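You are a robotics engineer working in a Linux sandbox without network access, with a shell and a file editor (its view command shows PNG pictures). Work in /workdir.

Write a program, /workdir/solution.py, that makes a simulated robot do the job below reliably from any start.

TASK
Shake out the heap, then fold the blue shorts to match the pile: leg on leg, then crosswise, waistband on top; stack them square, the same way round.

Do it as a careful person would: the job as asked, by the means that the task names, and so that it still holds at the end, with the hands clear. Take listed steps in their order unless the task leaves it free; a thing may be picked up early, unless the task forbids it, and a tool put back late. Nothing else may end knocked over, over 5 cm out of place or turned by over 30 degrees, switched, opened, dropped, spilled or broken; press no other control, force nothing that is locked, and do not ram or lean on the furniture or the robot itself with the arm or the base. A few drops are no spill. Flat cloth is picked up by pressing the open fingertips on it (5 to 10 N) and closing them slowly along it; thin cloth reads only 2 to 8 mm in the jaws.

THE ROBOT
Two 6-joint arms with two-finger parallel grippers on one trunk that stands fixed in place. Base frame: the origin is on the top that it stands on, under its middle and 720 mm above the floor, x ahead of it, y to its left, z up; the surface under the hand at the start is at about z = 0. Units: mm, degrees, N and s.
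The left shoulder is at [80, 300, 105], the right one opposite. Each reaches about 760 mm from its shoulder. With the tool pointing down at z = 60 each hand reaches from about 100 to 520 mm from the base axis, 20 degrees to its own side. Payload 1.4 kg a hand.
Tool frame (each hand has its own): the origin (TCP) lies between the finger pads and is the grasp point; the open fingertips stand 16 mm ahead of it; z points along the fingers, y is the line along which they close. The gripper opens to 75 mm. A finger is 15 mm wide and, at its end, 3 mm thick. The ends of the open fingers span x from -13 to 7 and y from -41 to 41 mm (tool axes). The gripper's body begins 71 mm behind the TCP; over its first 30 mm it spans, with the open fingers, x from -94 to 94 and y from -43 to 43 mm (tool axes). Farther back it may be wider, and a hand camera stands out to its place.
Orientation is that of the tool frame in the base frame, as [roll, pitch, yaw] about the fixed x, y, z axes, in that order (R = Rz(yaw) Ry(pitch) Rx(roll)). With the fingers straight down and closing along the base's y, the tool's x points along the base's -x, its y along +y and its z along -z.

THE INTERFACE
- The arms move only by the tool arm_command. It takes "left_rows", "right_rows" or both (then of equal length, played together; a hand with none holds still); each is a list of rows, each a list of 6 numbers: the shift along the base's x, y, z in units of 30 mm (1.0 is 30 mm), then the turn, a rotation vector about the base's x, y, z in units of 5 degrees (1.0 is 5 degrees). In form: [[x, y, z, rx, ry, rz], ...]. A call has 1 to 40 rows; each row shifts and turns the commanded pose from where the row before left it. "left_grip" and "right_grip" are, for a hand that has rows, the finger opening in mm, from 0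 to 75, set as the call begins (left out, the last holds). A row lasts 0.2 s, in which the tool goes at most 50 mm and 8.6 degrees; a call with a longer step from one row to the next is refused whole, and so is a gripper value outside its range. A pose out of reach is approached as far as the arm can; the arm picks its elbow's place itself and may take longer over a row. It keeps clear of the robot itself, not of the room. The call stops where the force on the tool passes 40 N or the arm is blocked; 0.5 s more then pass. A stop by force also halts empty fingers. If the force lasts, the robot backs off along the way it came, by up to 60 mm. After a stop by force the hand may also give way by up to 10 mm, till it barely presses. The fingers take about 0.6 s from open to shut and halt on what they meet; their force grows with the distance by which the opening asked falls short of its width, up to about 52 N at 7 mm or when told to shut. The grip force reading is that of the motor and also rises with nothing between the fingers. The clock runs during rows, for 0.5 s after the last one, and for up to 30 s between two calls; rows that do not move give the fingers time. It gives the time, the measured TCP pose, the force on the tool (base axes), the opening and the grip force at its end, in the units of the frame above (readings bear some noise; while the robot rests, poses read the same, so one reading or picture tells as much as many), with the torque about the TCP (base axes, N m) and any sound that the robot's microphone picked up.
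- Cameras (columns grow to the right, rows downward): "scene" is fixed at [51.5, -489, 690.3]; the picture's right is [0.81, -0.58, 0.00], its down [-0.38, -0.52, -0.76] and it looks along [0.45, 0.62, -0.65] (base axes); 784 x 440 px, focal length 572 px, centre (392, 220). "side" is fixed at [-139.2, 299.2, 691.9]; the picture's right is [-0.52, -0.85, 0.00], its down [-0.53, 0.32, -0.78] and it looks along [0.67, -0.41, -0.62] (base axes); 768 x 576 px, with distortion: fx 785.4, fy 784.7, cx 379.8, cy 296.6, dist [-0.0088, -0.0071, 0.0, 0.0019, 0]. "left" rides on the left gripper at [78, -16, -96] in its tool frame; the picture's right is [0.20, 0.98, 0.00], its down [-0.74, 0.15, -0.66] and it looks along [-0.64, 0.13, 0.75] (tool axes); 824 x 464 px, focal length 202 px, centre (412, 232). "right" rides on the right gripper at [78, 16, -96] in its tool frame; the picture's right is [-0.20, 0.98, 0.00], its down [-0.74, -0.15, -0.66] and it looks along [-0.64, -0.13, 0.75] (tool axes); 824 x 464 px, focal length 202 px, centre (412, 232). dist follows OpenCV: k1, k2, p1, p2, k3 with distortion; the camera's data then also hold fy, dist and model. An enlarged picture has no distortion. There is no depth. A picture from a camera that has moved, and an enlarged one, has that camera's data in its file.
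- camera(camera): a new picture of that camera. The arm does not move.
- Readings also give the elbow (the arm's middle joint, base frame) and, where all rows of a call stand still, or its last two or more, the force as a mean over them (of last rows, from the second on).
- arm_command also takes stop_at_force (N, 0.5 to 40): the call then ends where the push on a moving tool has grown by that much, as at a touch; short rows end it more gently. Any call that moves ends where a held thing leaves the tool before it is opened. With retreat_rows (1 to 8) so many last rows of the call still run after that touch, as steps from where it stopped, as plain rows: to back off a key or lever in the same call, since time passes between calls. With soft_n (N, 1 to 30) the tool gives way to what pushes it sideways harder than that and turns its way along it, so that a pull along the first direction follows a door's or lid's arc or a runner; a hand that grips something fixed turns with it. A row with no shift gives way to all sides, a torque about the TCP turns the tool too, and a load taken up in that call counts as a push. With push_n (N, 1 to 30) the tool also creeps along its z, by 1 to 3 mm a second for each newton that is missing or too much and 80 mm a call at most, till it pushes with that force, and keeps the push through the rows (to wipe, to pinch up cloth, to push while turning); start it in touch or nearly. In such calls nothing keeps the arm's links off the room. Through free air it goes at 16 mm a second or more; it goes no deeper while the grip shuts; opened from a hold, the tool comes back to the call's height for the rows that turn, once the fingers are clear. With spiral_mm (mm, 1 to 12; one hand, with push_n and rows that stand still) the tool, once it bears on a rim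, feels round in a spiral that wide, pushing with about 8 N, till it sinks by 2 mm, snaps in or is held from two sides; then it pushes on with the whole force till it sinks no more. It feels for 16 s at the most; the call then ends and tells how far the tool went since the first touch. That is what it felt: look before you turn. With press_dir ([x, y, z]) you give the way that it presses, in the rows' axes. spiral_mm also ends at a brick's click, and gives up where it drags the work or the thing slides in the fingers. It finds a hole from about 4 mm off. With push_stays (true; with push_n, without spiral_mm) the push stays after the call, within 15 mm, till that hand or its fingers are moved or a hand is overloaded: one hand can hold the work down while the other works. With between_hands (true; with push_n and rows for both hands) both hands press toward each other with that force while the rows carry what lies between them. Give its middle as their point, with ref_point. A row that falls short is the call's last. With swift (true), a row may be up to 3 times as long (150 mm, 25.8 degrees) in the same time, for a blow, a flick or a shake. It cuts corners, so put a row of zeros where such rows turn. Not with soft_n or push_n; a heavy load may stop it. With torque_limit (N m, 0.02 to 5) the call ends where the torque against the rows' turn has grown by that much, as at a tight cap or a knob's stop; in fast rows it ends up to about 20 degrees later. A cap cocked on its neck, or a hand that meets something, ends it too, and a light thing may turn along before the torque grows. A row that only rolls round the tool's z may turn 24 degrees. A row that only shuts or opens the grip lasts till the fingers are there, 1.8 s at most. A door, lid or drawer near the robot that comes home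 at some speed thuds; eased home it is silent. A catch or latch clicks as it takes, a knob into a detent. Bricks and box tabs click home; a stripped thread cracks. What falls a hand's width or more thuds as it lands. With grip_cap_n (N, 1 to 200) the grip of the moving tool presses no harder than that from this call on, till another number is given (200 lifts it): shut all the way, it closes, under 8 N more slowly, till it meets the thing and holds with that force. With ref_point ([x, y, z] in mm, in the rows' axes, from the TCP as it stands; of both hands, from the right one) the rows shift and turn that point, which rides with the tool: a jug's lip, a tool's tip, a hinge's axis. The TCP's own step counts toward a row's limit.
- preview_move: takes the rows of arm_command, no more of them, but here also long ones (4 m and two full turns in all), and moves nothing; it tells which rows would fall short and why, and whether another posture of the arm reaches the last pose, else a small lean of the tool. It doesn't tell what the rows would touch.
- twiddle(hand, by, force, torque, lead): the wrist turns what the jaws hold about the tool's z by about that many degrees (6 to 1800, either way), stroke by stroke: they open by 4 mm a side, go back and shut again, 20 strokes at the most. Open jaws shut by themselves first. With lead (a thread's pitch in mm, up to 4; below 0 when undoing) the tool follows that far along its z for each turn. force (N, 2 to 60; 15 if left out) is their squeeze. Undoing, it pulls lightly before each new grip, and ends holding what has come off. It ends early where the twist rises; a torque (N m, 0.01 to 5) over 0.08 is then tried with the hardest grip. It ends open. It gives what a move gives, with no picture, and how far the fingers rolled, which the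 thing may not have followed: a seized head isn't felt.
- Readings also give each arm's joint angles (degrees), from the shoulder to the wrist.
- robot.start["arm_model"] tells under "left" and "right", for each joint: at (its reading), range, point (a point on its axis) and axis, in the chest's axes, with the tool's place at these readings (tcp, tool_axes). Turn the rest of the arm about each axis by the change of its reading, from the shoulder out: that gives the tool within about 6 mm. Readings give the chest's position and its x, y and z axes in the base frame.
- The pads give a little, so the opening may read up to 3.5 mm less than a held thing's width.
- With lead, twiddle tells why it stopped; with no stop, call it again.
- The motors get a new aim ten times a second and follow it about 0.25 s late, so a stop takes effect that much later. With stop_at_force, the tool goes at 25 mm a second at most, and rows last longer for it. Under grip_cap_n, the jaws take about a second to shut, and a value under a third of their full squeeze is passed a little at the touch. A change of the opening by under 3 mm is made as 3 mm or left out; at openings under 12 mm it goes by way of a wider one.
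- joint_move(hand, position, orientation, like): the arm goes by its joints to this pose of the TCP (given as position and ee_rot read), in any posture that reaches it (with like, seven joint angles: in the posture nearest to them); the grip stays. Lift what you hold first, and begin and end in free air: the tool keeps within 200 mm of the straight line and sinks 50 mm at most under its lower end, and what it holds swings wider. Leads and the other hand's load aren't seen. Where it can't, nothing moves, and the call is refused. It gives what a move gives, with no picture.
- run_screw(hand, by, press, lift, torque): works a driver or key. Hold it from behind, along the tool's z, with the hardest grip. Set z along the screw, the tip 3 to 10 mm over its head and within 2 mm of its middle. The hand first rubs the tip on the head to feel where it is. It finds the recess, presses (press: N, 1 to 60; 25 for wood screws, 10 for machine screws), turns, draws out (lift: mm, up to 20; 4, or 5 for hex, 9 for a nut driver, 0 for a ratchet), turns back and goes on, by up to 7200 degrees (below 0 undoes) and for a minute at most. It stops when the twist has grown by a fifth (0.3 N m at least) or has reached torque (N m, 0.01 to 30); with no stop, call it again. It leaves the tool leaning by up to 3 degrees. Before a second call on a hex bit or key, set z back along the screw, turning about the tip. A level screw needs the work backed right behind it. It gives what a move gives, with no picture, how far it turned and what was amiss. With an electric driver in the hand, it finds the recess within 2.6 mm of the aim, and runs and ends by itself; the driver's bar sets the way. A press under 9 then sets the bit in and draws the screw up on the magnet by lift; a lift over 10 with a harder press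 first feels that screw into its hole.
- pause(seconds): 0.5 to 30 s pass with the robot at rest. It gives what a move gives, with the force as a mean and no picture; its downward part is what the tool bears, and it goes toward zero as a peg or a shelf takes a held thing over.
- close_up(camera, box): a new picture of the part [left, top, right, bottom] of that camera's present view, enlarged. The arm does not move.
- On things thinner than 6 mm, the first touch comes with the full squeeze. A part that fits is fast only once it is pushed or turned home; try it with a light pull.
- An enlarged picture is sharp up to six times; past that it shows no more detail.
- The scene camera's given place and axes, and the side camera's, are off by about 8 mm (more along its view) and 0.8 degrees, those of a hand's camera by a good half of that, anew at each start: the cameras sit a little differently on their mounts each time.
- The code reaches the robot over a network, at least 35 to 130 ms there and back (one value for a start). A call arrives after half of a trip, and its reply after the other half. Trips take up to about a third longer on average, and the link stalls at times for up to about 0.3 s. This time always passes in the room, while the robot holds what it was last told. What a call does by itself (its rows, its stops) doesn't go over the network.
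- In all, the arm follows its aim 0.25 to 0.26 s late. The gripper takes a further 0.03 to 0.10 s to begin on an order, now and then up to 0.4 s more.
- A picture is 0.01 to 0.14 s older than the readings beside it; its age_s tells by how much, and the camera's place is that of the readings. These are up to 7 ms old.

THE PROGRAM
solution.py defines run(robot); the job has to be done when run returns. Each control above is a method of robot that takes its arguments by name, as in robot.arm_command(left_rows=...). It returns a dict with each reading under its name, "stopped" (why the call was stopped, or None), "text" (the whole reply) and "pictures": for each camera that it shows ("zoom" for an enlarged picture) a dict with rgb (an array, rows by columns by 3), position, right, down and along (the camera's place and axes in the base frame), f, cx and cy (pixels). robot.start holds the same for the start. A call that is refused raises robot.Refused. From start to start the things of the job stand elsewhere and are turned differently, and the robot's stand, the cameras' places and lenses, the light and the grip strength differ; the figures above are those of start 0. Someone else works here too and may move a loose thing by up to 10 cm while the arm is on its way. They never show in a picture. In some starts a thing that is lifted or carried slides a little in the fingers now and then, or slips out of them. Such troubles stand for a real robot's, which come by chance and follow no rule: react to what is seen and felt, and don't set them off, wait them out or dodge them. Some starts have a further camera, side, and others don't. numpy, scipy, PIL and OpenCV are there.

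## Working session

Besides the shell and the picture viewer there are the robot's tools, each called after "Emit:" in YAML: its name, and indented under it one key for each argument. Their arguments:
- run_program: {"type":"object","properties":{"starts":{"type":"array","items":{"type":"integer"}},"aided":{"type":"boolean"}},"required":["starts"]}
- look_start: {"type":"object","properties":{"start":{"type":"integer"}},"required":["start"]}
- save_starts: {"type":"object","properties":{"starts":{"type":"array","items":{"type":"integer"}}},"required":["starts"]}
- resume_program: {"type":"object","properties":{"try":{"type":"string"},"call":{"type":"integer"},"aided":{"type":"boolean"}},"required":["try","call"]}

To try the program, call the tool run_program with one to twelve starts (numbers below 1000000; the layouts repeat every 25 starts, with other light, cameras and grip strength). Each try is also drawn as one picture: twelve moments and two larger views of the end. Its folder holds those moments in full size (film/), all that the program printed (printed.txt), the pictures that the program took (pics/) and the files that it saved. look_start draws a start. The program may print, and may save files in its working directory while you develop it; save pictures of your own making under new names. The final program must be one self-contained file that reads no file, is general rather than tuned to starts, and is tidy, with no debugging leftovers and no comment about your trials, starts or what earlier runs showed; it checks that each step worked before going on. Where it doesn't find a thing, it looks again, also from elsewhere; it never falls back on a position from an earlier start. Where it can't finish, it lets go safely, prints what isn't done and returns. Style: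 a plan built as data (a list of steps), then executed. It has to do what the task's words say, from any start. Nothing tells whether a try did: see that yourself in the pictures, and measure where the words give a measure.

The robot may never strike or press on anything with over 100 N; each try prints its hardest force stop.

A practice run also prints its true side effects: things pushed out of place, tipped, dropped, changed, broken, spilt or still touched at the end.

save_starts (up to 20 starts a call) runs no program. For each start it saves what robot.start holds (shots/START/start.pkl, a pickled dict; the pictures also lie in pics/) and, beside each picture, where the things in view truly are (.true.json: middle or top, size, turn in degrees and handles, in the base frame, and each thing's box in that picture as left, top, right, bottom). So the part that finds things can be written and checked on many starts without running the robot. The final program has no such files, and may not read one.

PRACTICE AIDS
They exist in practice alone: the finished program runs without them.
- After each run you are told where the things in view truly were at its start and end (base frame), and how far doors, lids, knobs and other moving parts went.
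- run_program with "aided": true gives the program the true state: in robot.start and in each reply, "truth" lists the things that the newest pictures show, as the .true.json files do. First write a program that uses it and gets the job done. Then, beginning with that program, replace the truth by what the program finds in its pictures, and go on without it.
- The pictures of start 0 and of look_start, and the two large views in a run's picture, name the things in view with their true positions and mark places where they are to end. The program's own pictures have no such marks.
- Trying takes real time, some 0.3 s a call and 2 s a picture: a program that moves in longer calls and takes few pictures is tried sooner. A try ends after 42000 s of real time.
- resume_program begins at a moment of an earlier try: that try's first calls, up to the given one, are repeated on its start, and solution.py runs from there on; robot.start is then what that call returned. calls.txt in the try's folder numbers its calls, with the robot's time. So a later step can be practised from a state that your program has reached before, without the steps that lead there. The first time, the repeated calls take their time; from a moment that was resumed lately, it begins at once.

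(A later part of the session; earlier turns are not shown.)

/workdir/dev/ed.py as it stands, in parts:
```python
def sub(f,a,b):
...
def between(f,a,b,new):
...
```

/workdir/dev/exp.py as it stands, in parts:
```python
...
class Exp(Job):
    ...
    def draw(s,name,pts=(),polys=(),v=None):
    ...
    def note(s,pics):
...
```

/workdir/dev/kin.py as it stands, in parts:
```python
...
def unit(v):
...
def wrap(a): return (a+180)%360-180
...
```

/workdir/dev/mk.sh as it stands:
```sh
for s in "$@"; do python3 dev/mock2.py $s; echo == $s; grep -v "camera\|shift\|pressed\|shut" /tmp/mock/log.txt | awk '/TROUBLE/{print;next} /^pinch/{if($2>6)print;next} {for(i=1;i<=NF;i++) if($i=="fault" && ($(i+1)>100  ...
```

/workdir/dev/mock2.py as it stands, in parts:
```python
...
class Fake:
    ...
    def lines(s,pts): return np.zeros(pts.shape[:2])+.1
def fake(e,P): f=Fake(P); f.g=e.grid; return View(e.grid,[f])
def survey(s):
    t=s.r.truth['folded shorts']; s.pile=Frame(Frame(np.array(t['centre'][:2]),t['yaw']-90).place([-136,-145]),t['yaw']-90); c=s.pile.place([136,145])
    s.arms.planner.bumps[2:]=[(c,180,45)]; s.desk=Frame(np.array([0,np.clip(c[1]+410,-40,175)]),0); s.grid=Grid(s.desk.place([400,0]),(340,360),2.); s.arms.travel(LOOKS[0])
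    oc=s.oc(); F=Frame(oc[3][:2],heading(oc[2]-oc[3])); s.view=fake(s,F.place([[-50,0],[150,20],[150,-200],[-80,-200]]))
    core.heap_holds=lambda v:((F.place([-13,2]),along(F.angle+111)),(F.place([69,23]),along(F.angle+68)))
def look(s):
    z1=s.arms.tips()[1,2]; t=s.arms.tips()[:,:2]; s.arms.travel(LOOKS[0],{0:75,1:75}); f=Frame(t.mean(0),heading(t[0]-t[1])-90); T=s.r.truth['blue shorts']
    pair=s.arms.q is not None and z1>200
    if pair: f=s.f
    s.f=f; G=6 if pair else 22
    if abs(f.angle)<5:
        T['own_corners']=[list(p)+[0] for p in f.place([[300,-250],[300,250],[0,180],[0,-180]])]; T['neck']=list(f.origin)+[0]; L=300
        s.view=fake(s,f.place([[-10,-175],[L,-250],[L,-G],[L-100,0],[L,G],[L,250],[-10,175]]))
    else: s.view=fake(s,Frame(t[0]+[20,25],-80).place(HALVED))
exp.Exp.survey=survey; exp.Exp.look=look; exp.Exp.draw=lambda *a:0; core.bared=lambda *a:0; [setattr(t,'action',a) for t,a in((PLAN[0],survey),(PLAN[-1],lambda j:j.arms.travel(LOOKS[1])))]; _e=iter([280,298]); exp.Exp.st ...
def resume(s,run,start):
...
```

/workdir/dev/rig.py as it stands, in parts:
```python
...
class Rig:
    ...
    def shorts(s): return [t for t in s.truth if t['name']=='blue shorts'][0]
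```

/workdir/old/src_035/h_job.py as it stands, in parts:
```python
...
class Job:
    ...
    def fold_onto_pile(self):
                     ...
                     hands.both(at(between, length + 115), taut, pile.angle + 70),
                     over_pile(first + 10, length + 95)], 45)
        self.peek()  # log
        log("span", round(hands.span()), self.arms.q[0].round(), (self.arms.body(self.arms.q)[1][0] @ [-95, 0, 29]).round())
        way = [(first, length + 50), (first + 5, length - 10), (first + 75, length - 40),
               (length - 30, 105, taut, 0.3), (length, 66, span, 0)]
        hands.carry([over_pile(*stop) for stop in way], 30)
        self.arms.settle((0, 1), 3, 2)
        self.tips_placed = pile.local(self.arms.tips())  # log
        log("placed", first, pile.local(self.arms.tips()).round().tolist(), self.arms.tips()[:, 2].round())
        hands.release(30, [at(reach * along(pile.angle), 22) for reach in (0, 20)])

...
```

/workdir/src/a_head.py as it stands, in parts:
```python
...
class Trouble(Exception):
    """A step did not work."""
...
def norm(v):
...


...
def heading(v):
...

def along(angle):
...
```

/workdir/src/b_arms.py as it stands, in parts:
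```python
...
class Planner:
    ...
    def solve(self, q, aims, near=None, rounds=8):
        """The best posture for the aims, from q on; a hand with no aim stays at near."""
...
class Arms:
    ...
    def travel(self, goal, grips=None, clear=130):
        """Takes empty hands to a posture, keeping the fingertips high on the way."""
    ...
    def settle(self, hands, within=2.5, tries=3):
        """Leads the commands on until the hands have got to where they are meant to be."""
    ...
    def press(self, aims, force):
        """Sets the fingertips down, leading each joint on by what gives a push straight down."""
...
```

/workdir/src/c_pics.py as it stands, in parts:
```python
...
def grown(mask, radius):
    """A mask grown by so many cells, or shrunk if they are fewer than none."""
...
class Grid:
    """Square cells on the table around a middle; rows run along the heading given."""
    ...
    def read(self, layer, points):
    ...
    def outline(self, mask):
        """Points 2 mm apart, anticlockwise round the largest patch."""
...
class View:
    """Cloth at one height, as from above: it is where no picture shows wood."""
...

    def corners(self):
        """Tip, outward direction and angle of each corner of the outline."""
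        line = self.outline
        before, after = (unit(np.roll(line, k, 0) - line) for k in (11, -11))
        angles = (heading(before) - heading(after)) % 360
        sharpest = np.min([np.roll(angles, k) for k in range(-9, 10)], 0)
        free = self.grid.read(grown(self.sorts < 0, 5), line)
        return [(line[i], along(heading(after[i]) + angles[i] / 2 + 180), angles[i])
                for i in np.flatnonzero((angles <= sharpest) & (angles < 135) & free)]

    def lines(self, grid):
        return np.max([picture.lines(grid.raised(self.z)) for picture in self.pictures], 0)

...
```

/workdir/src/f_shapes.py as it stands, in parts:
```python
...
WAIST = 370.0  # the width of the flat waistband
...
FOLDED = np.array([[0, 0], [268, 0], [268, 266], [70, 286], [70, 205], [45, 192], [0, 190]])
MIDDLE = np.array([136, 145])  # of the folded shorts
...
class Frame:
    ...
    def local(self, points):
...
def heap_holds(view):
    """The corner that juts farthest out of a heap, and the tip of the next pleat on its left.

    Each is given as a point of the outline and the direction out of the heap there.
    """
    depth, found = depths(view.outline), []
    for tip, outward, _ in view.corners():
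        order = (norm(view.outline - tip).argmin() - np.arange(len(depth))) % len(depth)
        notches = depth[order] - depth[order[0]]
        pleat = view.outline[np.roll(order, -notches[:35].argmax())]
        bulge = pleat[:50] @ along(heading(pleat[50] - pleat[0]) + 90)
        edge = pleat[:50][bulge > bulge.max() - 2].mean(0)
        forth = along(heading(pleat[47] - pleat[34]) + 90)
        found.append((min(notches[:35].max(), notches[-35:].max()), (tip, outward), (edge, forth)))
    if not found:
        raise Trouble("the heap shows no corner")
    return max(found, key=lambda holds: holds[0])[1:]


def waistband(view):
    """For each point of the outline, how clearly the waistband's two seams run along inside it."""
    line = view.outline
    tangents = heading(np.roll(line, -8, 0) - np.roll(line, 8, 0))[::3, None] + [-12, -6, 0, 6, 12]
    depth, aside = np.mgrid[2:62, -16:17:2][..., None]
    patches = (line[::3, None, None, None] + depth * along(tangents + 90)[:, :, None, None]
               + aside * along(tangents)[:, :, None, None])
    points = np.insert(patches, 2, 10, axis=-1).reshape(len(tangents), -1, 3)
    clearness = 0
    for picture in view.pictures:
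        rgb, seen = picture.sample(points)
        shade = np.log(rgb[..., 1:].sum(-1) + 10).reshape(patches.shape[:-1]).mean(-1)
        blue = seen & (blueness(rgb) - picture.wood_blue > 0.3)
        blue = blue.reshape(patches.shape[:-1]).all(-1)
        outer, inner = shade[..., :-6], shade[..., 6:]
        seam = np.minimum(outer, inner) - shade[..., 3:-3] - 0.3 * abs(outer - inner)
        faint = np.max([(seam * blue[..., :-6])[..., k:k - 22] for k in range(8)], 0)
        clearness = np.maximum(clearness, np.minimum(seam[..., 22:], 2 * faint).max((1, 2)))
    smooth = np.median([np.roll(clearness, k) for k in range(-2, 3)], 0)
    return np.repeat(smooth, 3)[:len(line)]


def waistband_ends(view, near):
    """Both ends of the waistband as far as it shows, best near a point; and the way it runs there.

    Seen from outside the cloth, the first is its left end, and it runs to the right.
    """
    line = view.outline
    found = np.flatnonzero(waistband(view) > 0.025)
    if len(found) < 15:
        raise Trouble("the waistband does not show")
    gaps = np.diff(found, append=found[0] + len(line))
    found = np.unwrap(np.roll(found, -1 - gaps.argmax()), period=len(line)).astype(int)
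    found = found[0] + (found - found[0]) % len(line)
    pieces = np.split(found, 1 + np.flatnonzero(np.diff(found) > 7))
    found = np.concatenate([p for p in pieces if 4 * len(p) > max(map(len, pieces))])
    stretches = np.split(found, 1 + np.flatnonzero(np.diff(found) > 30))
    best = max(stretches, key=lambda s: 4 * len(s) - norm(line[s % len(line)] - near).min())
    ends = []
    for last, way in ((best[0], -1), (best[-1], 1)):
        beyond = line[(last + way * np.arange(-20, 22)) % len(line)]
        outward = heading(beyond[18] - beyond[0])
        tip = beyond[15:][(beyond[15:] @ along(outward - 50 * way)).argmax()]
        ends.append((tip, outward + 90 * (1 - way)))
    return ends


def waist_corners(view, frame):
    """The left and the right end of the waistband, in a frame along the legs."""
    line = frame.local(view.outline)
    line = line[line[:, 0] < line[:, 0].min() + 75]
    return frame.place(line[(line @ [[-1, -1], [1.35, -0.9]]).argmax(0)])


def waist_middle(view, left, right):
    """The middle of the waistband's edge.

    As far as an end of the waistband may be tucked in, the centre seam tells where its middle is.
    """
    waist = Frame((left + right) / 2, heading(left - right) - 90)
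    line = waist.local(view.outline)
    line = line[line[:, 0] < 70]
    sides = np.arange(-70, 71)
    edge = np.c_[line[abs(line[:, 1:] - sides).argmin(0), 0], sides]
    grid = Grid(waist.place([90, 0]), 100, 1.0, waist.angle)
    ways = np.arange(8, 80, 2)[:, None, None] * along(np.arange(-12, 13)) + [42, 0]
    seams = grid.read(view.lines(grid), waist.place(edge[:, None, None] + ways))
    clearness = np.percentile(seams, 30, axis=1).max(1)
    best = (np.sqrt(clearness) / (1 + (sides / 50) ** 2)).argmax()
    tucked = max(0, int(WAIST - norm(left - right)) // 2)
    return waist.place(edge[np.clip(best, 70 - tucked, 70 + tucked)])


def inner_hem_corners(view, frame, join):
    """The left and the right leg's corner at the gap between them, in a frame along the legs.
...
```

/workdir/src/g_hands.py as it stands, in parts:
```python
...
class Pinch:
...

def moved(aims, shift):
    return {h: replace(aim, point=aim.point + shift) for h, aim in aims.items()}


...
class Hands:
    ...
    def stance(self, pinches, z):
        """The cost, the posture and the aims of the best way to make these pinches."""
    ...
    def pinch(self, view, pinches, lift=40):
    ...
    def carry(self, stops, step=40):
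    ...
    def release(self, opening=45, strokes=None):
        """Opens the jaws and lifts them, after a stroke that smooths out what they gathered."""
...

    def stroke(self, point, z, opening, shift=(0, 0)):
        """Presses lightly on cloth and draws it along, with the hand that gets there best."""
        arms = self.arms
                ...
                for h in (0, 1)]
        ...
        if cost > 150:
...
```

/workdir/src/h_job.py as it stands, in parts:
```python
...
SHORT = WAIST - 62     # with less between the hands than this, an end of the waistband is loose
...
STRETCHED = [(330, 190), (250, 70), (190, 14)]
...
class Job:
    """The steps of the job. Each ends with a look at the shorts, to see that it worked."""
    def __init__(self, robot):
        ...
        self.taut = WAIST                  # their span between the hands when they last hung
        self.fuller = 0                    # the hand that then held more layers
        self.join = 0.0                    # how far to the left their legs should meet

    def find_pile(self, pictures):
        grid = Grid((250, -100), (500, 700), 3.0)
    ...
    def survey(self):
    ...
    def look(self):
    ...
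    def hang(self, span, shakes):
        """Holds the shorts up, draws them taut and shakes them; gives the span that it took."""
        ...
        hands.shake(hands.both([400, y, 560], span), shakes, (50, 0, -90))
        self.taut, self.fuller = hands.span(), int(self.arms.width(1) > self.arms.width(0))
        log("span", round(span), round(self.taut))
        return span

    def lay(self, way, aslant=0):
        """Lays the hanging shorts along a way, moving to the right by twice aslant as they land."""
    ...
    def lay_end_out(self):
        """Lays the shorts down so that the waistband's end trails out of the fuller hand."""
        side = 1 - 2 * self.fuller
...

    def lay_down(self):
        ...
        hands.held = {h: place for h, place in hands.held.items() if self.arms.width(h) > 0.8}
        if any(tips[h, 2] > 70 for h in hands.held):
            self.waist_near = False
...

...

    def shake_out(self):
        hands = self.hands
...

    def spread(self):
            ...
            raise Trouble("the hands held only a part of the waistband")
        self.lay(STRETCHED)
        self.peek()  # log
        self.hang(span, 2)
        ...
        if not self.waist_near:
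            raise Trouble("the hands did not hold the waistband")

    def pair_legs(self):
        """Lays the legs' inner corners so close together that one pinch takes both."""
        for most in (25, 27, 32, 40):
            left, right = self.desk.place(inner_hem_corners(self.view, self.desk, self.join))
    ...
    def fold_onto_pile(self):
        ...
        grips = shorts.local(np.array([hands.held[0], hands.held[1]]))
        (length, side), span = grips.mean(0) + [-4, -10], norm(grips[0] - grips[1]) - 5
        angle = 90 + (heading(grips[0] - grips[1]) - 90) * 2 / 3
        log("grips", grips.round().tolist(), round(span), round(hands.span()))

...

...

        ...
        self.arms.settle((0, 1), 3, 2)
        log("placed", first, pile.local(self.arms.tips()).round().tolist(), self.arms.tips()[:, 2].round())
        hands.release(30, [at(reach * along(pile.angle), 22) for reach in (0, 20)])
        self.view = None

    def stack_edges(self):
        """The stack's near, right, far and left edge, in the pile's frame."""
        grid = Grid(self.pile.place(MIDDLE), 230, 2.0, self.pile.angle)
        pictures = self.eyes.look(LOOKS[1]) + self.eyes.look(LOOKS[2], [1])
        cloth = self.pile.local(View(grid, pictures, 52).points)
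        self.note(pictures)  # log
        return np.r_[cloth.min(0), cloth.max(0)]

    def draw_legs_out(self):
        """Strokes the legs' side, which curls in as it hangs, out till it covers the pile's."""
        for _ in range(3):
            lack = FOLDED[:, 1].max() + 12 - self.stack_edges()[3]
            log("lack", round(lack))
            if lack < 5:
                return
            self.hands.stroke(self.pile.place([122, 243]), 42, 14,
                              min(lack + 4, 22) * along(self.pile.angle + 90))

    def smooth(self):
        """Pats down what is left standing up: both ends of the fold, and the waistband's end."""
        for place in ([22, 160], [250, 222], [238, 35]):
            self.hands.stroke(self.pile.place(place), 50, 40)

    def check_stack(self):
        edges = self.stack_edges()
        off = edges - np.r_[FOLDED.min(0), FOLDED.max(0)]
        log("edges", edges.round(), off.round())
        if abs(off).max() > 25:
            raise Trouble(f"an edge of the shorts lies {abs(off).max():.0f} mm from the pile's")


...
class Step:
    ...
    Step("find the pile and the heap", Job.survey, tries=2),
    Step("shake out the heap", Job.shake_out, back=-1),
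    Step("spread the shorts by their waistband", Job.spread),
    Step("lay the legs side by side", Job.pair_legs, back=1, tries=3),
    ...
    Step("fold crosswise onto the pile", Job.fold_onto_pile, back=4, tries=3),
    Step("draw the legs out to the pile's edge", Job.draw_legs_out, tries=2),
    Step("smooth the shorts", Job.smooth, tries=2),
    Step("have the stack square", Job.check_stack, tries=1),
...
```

View /workdir/view/a.jpg

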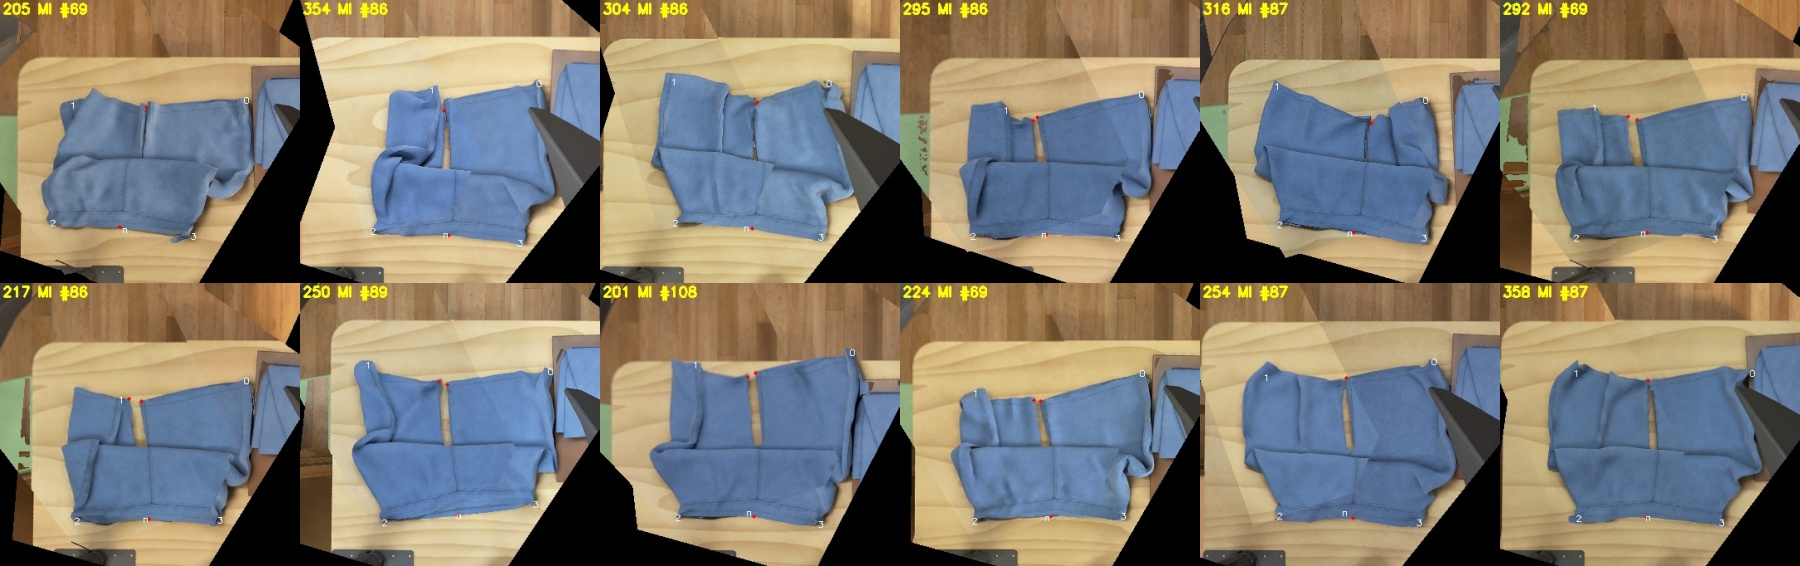

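```bash
cd /workdir && cp -r src old/src_036 && python3 - <<'E'
import sys,re; sys.path.insert(0,'dev')
from ed import *
f='src/c_pics.py'
between(f,"    def corners(self):","    def lines(self, grid)",'''    def bends(self):
        """For each point of the outline, the heading out of the cloth and the angle it makes."""
        before, after = (heading(np.roll(self.outline, k, 0) - self.outline) for k in (11, -11))
        angles = (before - after) % 360
        return after + angles / 2 + 180, angles

    def corners(self):
        """Tip and outward direction of each corner of the outline."""
        headings, angles = self.bends()
        sharpest = np.min([np.roll(angles, k) for k in range(-9, 10)], 0)
        free = self.grid.read(grown(self.sorts < 0, 5), self.outline)
        return [(self.outline[i], along(headings[i]))
                for i in np.flatnonzero((angles <= sharpest) & (angles < 135) & free)]

''')
f='src/f_shapes.py'
sub(f,"for tip, outward, _ in view.corners():","for tip, outward in view.corners():")
between(f,"    line = line[line[:, 0] < line[:, 0].min() + 75]","def waist_middle",'''    near = line[:, 0] < line[:, 0].min() + 75
    sharpness = np.clip(180 - view.bends()[1], 0, 100)[near, None]
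    return view.outline[near][(line[near] @ [[-1, -1], [1.15, -0.9]] + sharpness / 5).argmax(0)]


''')
sub(f,'"""For each point of the outline, how clearly the waistband\'s two seams run along inside it."""','"""For each point of the outline, whether the waistband\'s two seams run along inside it."""')
sub(f,"return np.repeat(smooth, 3)[:len(line)]","return np.repeat(smooth > 0.025, 3)[:len(line)]")
sub(f,"waistband(view) > 0.025)","waistband(view))")
s=open(f).read().rstrip('\n')+'''


def leg_widths(view, frame, join):
    """How wide the left and the right leg lie at their hems."""
    left, right = inner_hem_corners(view, frame, join)
    line = frame.local(view.outline)
    sides = line[line[:, 0] > min(left[0], right[0]) - 50, 1]
    return sides.max() - left[1], right[1] - sides.min()
'''
open(f,'w').write(s)
f='src/h_job.py'
sub(f,"        self.fuller = 0                    # the hand that then held more layers\n","        self.loose = 0                     # the hand beyond which some waistband then hung\n")
sub(f,"        self.join = 0.0                    # how far to the left their legs should meet\n","        self.join = 0.0                    # how far to the left their legs should meet\n        self.fold = None                   # where their fold was held, in the pile's frame\n")
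sub(f,"        self.taut, self.fuller = hands.span(), int(self.arms.width(1) > self.arms.width(0))\n","        self.taut = hands.span()\n")
sub(f,"so that the waistband's end trails out of the fuller hand.","so that the waistband's loose end trails out to the side.")
sub(f,"tips[h, 2] > 70","tips[h, 2] > 90")
between(f,"    def shake_out(self):","        self.lay(STRETCHED)\n",'''    def make_room(self):
        """Draws a heap that lies against the left arm's foot away from it."""
        corner, (pleat, _) = heap_holds(self.view)
        if norm(pleat - BASES[0, :2]) < 150:
            self.hands.pinch(self.view, {1: from_outside(*corner, 18, 50)}, lift=12)
            self.hands.carry([moved({1: self.arms.aim(1)}, [70, -100, 0])], 30)
            self.hands.release()
            self.look()

    def shake_out(self):
        hands = self.hands
        corner, (pleat, forth) = heap_holds(self.view)
        self.draw("heap", [corner[0], pleat])  # log
        hands.pinch(self.view, {0: from_outside(pleat, forth, 12, 38)}, lift=9)
        aside = self.arms.aim(0).point + at(40 * along(heading(forth) - 50), 0)
        hands.carry([{0: replace(self.arms.aim(0), point=aside, lean=(0, -0.4))}], 30)
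        hands.pinch(self.view, {1: from_outside(*corner, 18, 50)})
        # The pleat is held double: turned like this, its loose end points away from the shorts.
        hands.twist = {0: -135, 1: np.clip(wrap(self.arms.aim(1).yaw), -60, 60) - 90}
        self.hang(290, 3)
        self.loose = 0
        self.lay_end_out()

    def beside_loose_end(self, tips):
        """Where to hold the waistband so that a covered or bunched end falls open, if it is so."""
        end, other = tips[self.loose], tips[1 - self.loose]
        width, way = norm(end - other), unit(end - other)
        seams = self.view.outline[waistband(self.view)]
        if len(seams) > 30 and norm(seams - end).min() > 60:
            return seams[norm(seams - other - 150 * way).argmin()]
        if width < self.taut + 25:
            return end - way * min(110, WAIST - width, width - 130)
        return None

    def spread(self):
        hands, beside = self.hands, None
        if self.waist_near:
            tips = waist_corners(self.view, self.desk)
            beside = self.beside_loose_end(tips) if self.taut < SHORT else None
            if beside is not None:
                tips[self.loose] = beside
            ends = [(tip, -90) for tip in tips]
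        else:
            ends = waistband_ends(self.view, hands.last)
        self.draw("first", [e[0] for e in ends])  # log
        hands.pinch(self.view, {h: Pinch(Frame(tip, way).place([8 - 16 * h, 10]), way, 40)
                                for h, (tip, way) in enumerate(ends)})
        span = self.hang(hands.span() + 70, 3)
        if self.taut < SHORT:
            if beside is None:
                self.loose = int(self.arms.width(1) > self.arms.width(0))
            self.lay_end_out()
            raise Trouble("the hands held only a part of the waistband")
''')
s=open(f).read().replace("self.fuller","self.loose"); open(f,'w').write(s)
sub(f,'''            raise Trouble("the hands did not hold the waistband")
''','''            raise Trouble("the hands did not hold the waistband")
        log("legs", np.round(leg_widths(self.view, self.desk, self.join)))
        if min(leg_widths(self.view, self.desk, self.join)) < 165:
            raise Trouble("a leg lies doubled over")
''')
between(f,"        (length, side), span = grips","        log(\"grips\"",'''        length, span = grips[:, 0].mean() - 4, norm(grips[0] - grips[1]) - 5
        side, angle = 39 + span / 2, 45 + heading(grips[0] - grips[1]) / 2
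''')
between(f,"        self.tips_placed" if "tips_placed" in open(f).read() else "        log(\"placed\"","    def check_stack",'''        log("placed", first, pile.local(self.arms.tips()).round().tolist(), self.arms.tips()[:, 2].round())
        self.view, self.fold = None, pile.local(self.arms.tips())
        hands.release(30, [at(reach * along(pile.angle), 22) for reach in (0, 20)])

    def see_stack(self):
        """A view of the stack; and its near, right, far and left edge in the pile's frame."""
        grid = Grid(self.pile.place(MIDDLE), 230, 2.0, self.pile.angle)
        view = View(grid, self.eyes.look(LOOKS[1]) + self.eyes.look(LOOKS[2], [1]), 50)
        cloth = self.pile.local(view.points)
        self.note(view.pictures)  # log
        return view, np.r_[cloth.min(0), cloth.max(0)]

    def straighten_legs(self):
        """Tugs the legs' side, which curls as it hangs, till it just covers the pile's."""
        hands, spot = self.hands, np.array([120, self.fold[0, 1] + 20])
        for _ in range(3):
            view, edges = self.see_stack()
            lack = FOLDED[:, 1].max() + 13 - edges[3]
            log("lack", round(lack))
            if abs(lack) < 6:
                return
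            hands.pinch(view, {1: Pinch(self.pile.place(spot), self.pile.angle + 90, 30)}, lift=12)
            spot = spot + [0, lack]
            hands.carry([{1: replace(self.arms.aim(1), point=at(self.pile.place(spot), 56))}], 15)
            self.arms.settle([1], 2, 2)
            log("tugged", (self.pile.local(self.arms.tips()[1]) - spot).round(), self.arms.tips()[1, 2].round())
            hands.release(30)

    def smooth(self):
        """Pats down what is left standing up: the waistband's end, and both ends of the fold."""
        for place in ([22, self.fold[0, 1] - 65], *(self.fold + [8, 0])):
            self.hands.pat(self.pile.place(place), 50)

''')
sub(f,"        edges = self.stack_edges()\n","        edges = self.see_stack()[1]\n")
sub(f,'''    Step("shake out the heap", Job''','''    Step("make room round the heap", Job.make_room, back=-1),
    Step("shake out the heap", Job''')
sub(f,"Job.spread),","Job.spread, tries=6),")
sub(f,'''"draw the legs out to the pile's edge", Job.draw_legs_out, tries=2''','''"lay the legs' side on the pile's", Job.straighten_legs, back=-1''')
sub(f,"Job.smooth, tries=2","Job.smooth, back=-1")
f='src/g_hands.py'
between(f,"    def stroke(",None,'''    def pat(self, point, z):
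        """Presses lightly on cloth at that height, with the hand that gets there best."""
        ways = [self.stance({h: Pinch(point, heading(point - BASES[h, :2]), 40)}, z)
                for h in (0, 1)]
        cost, q, aims, _ = min(ways, key=lambda way: way[0])
        if cost > 150:
            raise Trouble("the cloth is out of reach")
        self.arms.travel(self.planner.solve(q, moved(aims, 70 * UP)), dict.fromkeys(aims, 40), 170)
        self.arms.press(aims, 4)
        self.arms.carry([moved(aims, 80 * UP)], keep_bias=True)
''')
sub(f,"def moved(aims, shift):",'''def from_outside(edge, outward, depth, opening):
    """A pinch so far inside an edge, with the hand leaning out to spare what lies behind it."""
    return Pinch(edge - depth * outward, heading(outward), opening, lean=-0.33 * outward)


def moved(aims, shift):''')
s=open('dev/mock2.py').read()
s=s[:s.index("_e=iter([280,298])")]+"_e=iter([280,298]); exp.Exp.see_stack=lambda j:(j.arms.travel(LOOKS[1]),j.arms.travel(np.array([LOOKS[1][0],LOOKS[2][1]])),(stackview(j),np.r_[0,0,0,next(_e)]))[2]; core.waistband=lambda v:np.ones(len(v.outline),bool)"+s[s.index("; exp.waistband_ends"):]
s=s.replace("def survey(s):","def stackview(j): f=Fake(j.pile.place(FOLDED)); f.g=Grid(j.pile.place(MIDDLE),230,2.); return View(f.g,[f],50)\ndef survey(s):",1)
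s=s.replace("    core.heap_holds=lambda v:((F.place([-13,2]),along(F.angle+111)),(F.place([69,23]),along(F.angle+68)))","    core.heap_holds=lambda v:((F.place([-13,2])+SH,along(F.angle+111)),(F.place([69,23])+SH,along(F.angle+68)))")
s=s.replace("def look(s):\n","SH=np.zeros(2)\ndef look(s):\n    if int(sys.argv[1])%25==13 and not SH.any(): SH[:]=70,-100; return s.arms.travel(LOOKS[0],{0:75,1:75})\n")
open('dev/mock2.py','w').write(s)
E
for s in 0 1 4 7 13 21; do sh dev/mk.sh $s 2>&1 | tail -9 | cut -c1-210; grep -E "^(placed|tugged|legs)" /tmp/mock/log.txt | cut -c1-120; grep ^pinch /tmp/mock/log.txt | tail -1 | cut -c1-200; done; python3 dev/build.py /tmp/sol.py
```

```text
The shorts lie folded on the pile.
== 0
pinch 12.0 [[-31.0, 35.0, 84.0, 39.0, -11.0, -26.0], [65.0, 22.0, 106.0, 35.0, 29.0, 57.0]] {0: (array([475.,  68.,   0.]), 0, -3), 1: (array([277.,  42.,   0.]), 0, 4)}
legs [227. 227.]
placed 10 [[219.0, 243.0], [225.0, 39.0]] [66. 66.]
tugged [ 0. -0.] 56.0
pinch 0.0 [[30.0, -10.0, 80.0, 80.0, 0.0, 0.0], [24.0, 27.0, 85.0, 68.0, -0.0, -68.0]] {1: (array([ 416., -182.,   47.]), 93, 92)}
The shorts lie folded on the pile.
== 1
pinch 7.6 [[-47.0, -24.0, 149.0, 34.0, -18.0, -40.0], [55.0, 68.0, 30.0, 52.0, 26.0, 37.0]] {0: (array([220., 169.,   0.]), 0, -4), 1: (array([453., 170.,   0.]), 0, 11)}
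#67 t=129.2 real=6 cpu=0.12 17  L[144. 331. 100.]  w25/50 R[219. -47. 103.]  w25/50 n[177 169   0]  fault 111.9 jump 8 q [[40, -22, 131, 86, 22, 52], [50, 1, 109, 68, 0, 104]]
pinch 9.6 [[-24.0, 34.0, 84.0, 51.0, -5.0, -23.0], [73.0, 33.0, 89.0, 47.0, 31.0, 68.0]] {0: (array([443., 128.,   0.]), 0, 0), 1: (array([246., 102.,   0.]), 0, 1)}
legs [227. 227.]
placed 10 [[219.0, 236.0], [224.0, 39.0]] [66. 66.]
tugged [-0. -0.] 56.0
pinch 0.0 [[30.0, -10.0, 80.0, 80.0, 0.0, 0.0], [41.0, 13.0, 104.0, 63.0, -0.0, -51.0]] {1: (array([ 309., -130.,   47.]), 92, 91)}
The shorts lie folded on the pile.
== 4
pinch 13.8 [[-37.0, 45.0, 67.0, 49.0, -12.0, -31.0], [60.0, 11.0, 120.0, 30.0, 25.0, 51.0]] {0: (array([475.,   8.,   0.]), 0, -4), 1: (array([277., -18.,   0.]), 0, 5)}
legs [227. 227.]
placed 10 [[213.0, 234.0], [223.0, 39.0]] [66. 66.]
tugged [-0.  0.] 56.0
pinch 0.0 [[30.0, -10.0, 80.0, 80.0, 0.0, 0.0], [15.0, 23.0, 91.0, 66.0, 0.0, -73.0]] {1: (array([ 419., -250.,   47.]), 89, 88)}
The shorts lie folded on the pile.
== 7
pinch 14.6 [[-39.0, 43.0, 69.0, 53.0, -10.0, -36.0], [62.0, 11.0, 119.0, 37.0, 22.0, 58.0]] {0: (array([439.,   6.,   0.]), 0, -1), 1: (array([243., -20.,   0.]), 0, 2)}
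legs [227. 227.]
placed 10 [[214.0, 233.0], [222.0, 39.0]] [66. 66.]
tugged [-0. -0.] 56.0
pinch 0.0 [[30.0, -10.0, 80.0, 80.0, 0.0, 0.0], [20.0, 1.0, 118.0, 61.0, 0.0, -73.0]] {1: (array([ 315., -255.,   47.]), 94, 93)}
The shorts lie folded on the pile.
== 13
pinch 7.5 [[-45.0, -23.0, 149.0, 35.0, -16.0, -39.0], [55.0, 68.0, 30.0, 51.0, 24.0, 34.0]] {0: (array([220., 174.,   0.]), 0, -3), 1: (array([453., 175.,   0.]), 0, 14)}
#79 t=147.4 real=7 cpu=0.08 12 {'swift': True, 'left_grip': 75, 'right_grip': 75} L[251. 180. 486.]  w75/50 R[ 415. -295.  408.]  w75/50 n[178 174   0]  fault 6.8 jump 33 q [[-24, -21, 53, 83, -4, -87], [-26, 5
pinch 9.5 [[-23.0, 33.0, 86.0, 49.0, -5.0, -23.0], [73.0, 34.0, 87.0, 47.0, 31.0, 67.0]] {0: (array([443., 133.,   0.]), 0, 0), 1: (array([247., 107.,   0.]), 0, 2)}
legs [227. 227.]
placed 10 [[219.0, 234.0], [224.0, 39.0]] [66. 66.]
tugged [-0. -0.] 56.0
pinch 0.0 [[30.0, -10.0, 80.0, 80.0, 0.0, 0.0], [30.0, 44.0, 58.0, 78.0, -0.0, 72.0]] {1: (array([418., -40.,  47.]), -42, -41)}
The shorts lie folded on the pile.
== 21
pinch 6.3 [[-55.0, -16.0, 145.0, 33.0, -22.0, -49.0], [52.0, 66.0, 30.0, 59.0, 22.0, 40.0]] {0: (array([220., 137.,   0.]), 0, -2), 1: (array([453., 136.,   0.]), 0, 8)}
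#67 t=129.2 real=7 cpu=0.09 16  L[147. 294. 100.]  w25/50 R[219. -81. 103.]  w25/50 n[177 136   0]  fault 128.0 jump 8 q [[15, -22, 131, 86, 21, 51], [45, -3, 112, 69, 0, 94]]
pinch 11.0 [[-30.0, 30.0, 92.0, 39.0, -9.0, -26.0], [69.0, 26.0, 98.0, 44.0, 25.0, 64.0]] {0: (array([443.,  92.,   0.]), 0, -2), 1: (array([247.,  66.,   0.]), 0, 3)}
legs [227. 227.]
placed 10 [[219.0, 240.0], [224.0, 39.0]] [66. 66.]
tugged [-0. -0.] 56.0
pinch 0.0 [[30.0, -10.0, 80.0, 80.0, 0.0, 0.0], [40.0, 5.0, 113.0, 61.0, -0.0, -51.0]] {1: (array([ 282., -159.,   47.]), 91, 90)}
1381 lines
```

```bash
cd /workdir; cat dev/mk.sh; cat dev/wrapper.py; wc -l src/*.py solution.py; ls runs | tail -3
```

```text
for s in "$@"; do python3 dev/mock2.py $s; echo == $s; grep -v "camera\|shift\|pressed\|shut" /tmp/mock/log.txt | awk '/TROUBLE/{print;next} /^pinch/{if($2>6)print;next} {for(i=1;i<=NF;i++) if($i=="fault" && ($(i+1)>100 || $(i+3)>28)) print}' | sed 's/F\[0 0 0\]//g' | cut -c1-240; done
import sys; sys.path.insert(0,'/workdir/dev')
from exp import *
def run(robot):
    carry_out(Exp(robot),PLAN,(Trouble,robot.Refused))
   58 src/a_head.py
  317 src/b_arms.py
  167 src/c_pics.py
  124 src/d_cal.py
   58 src/e_eyes.py
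  175 src/f_shapes.py
  144 src/g_hands.py
  358 src/h_job.py
    4 solution.py
 1405 total
036_start361
036_start363
036_start388
```

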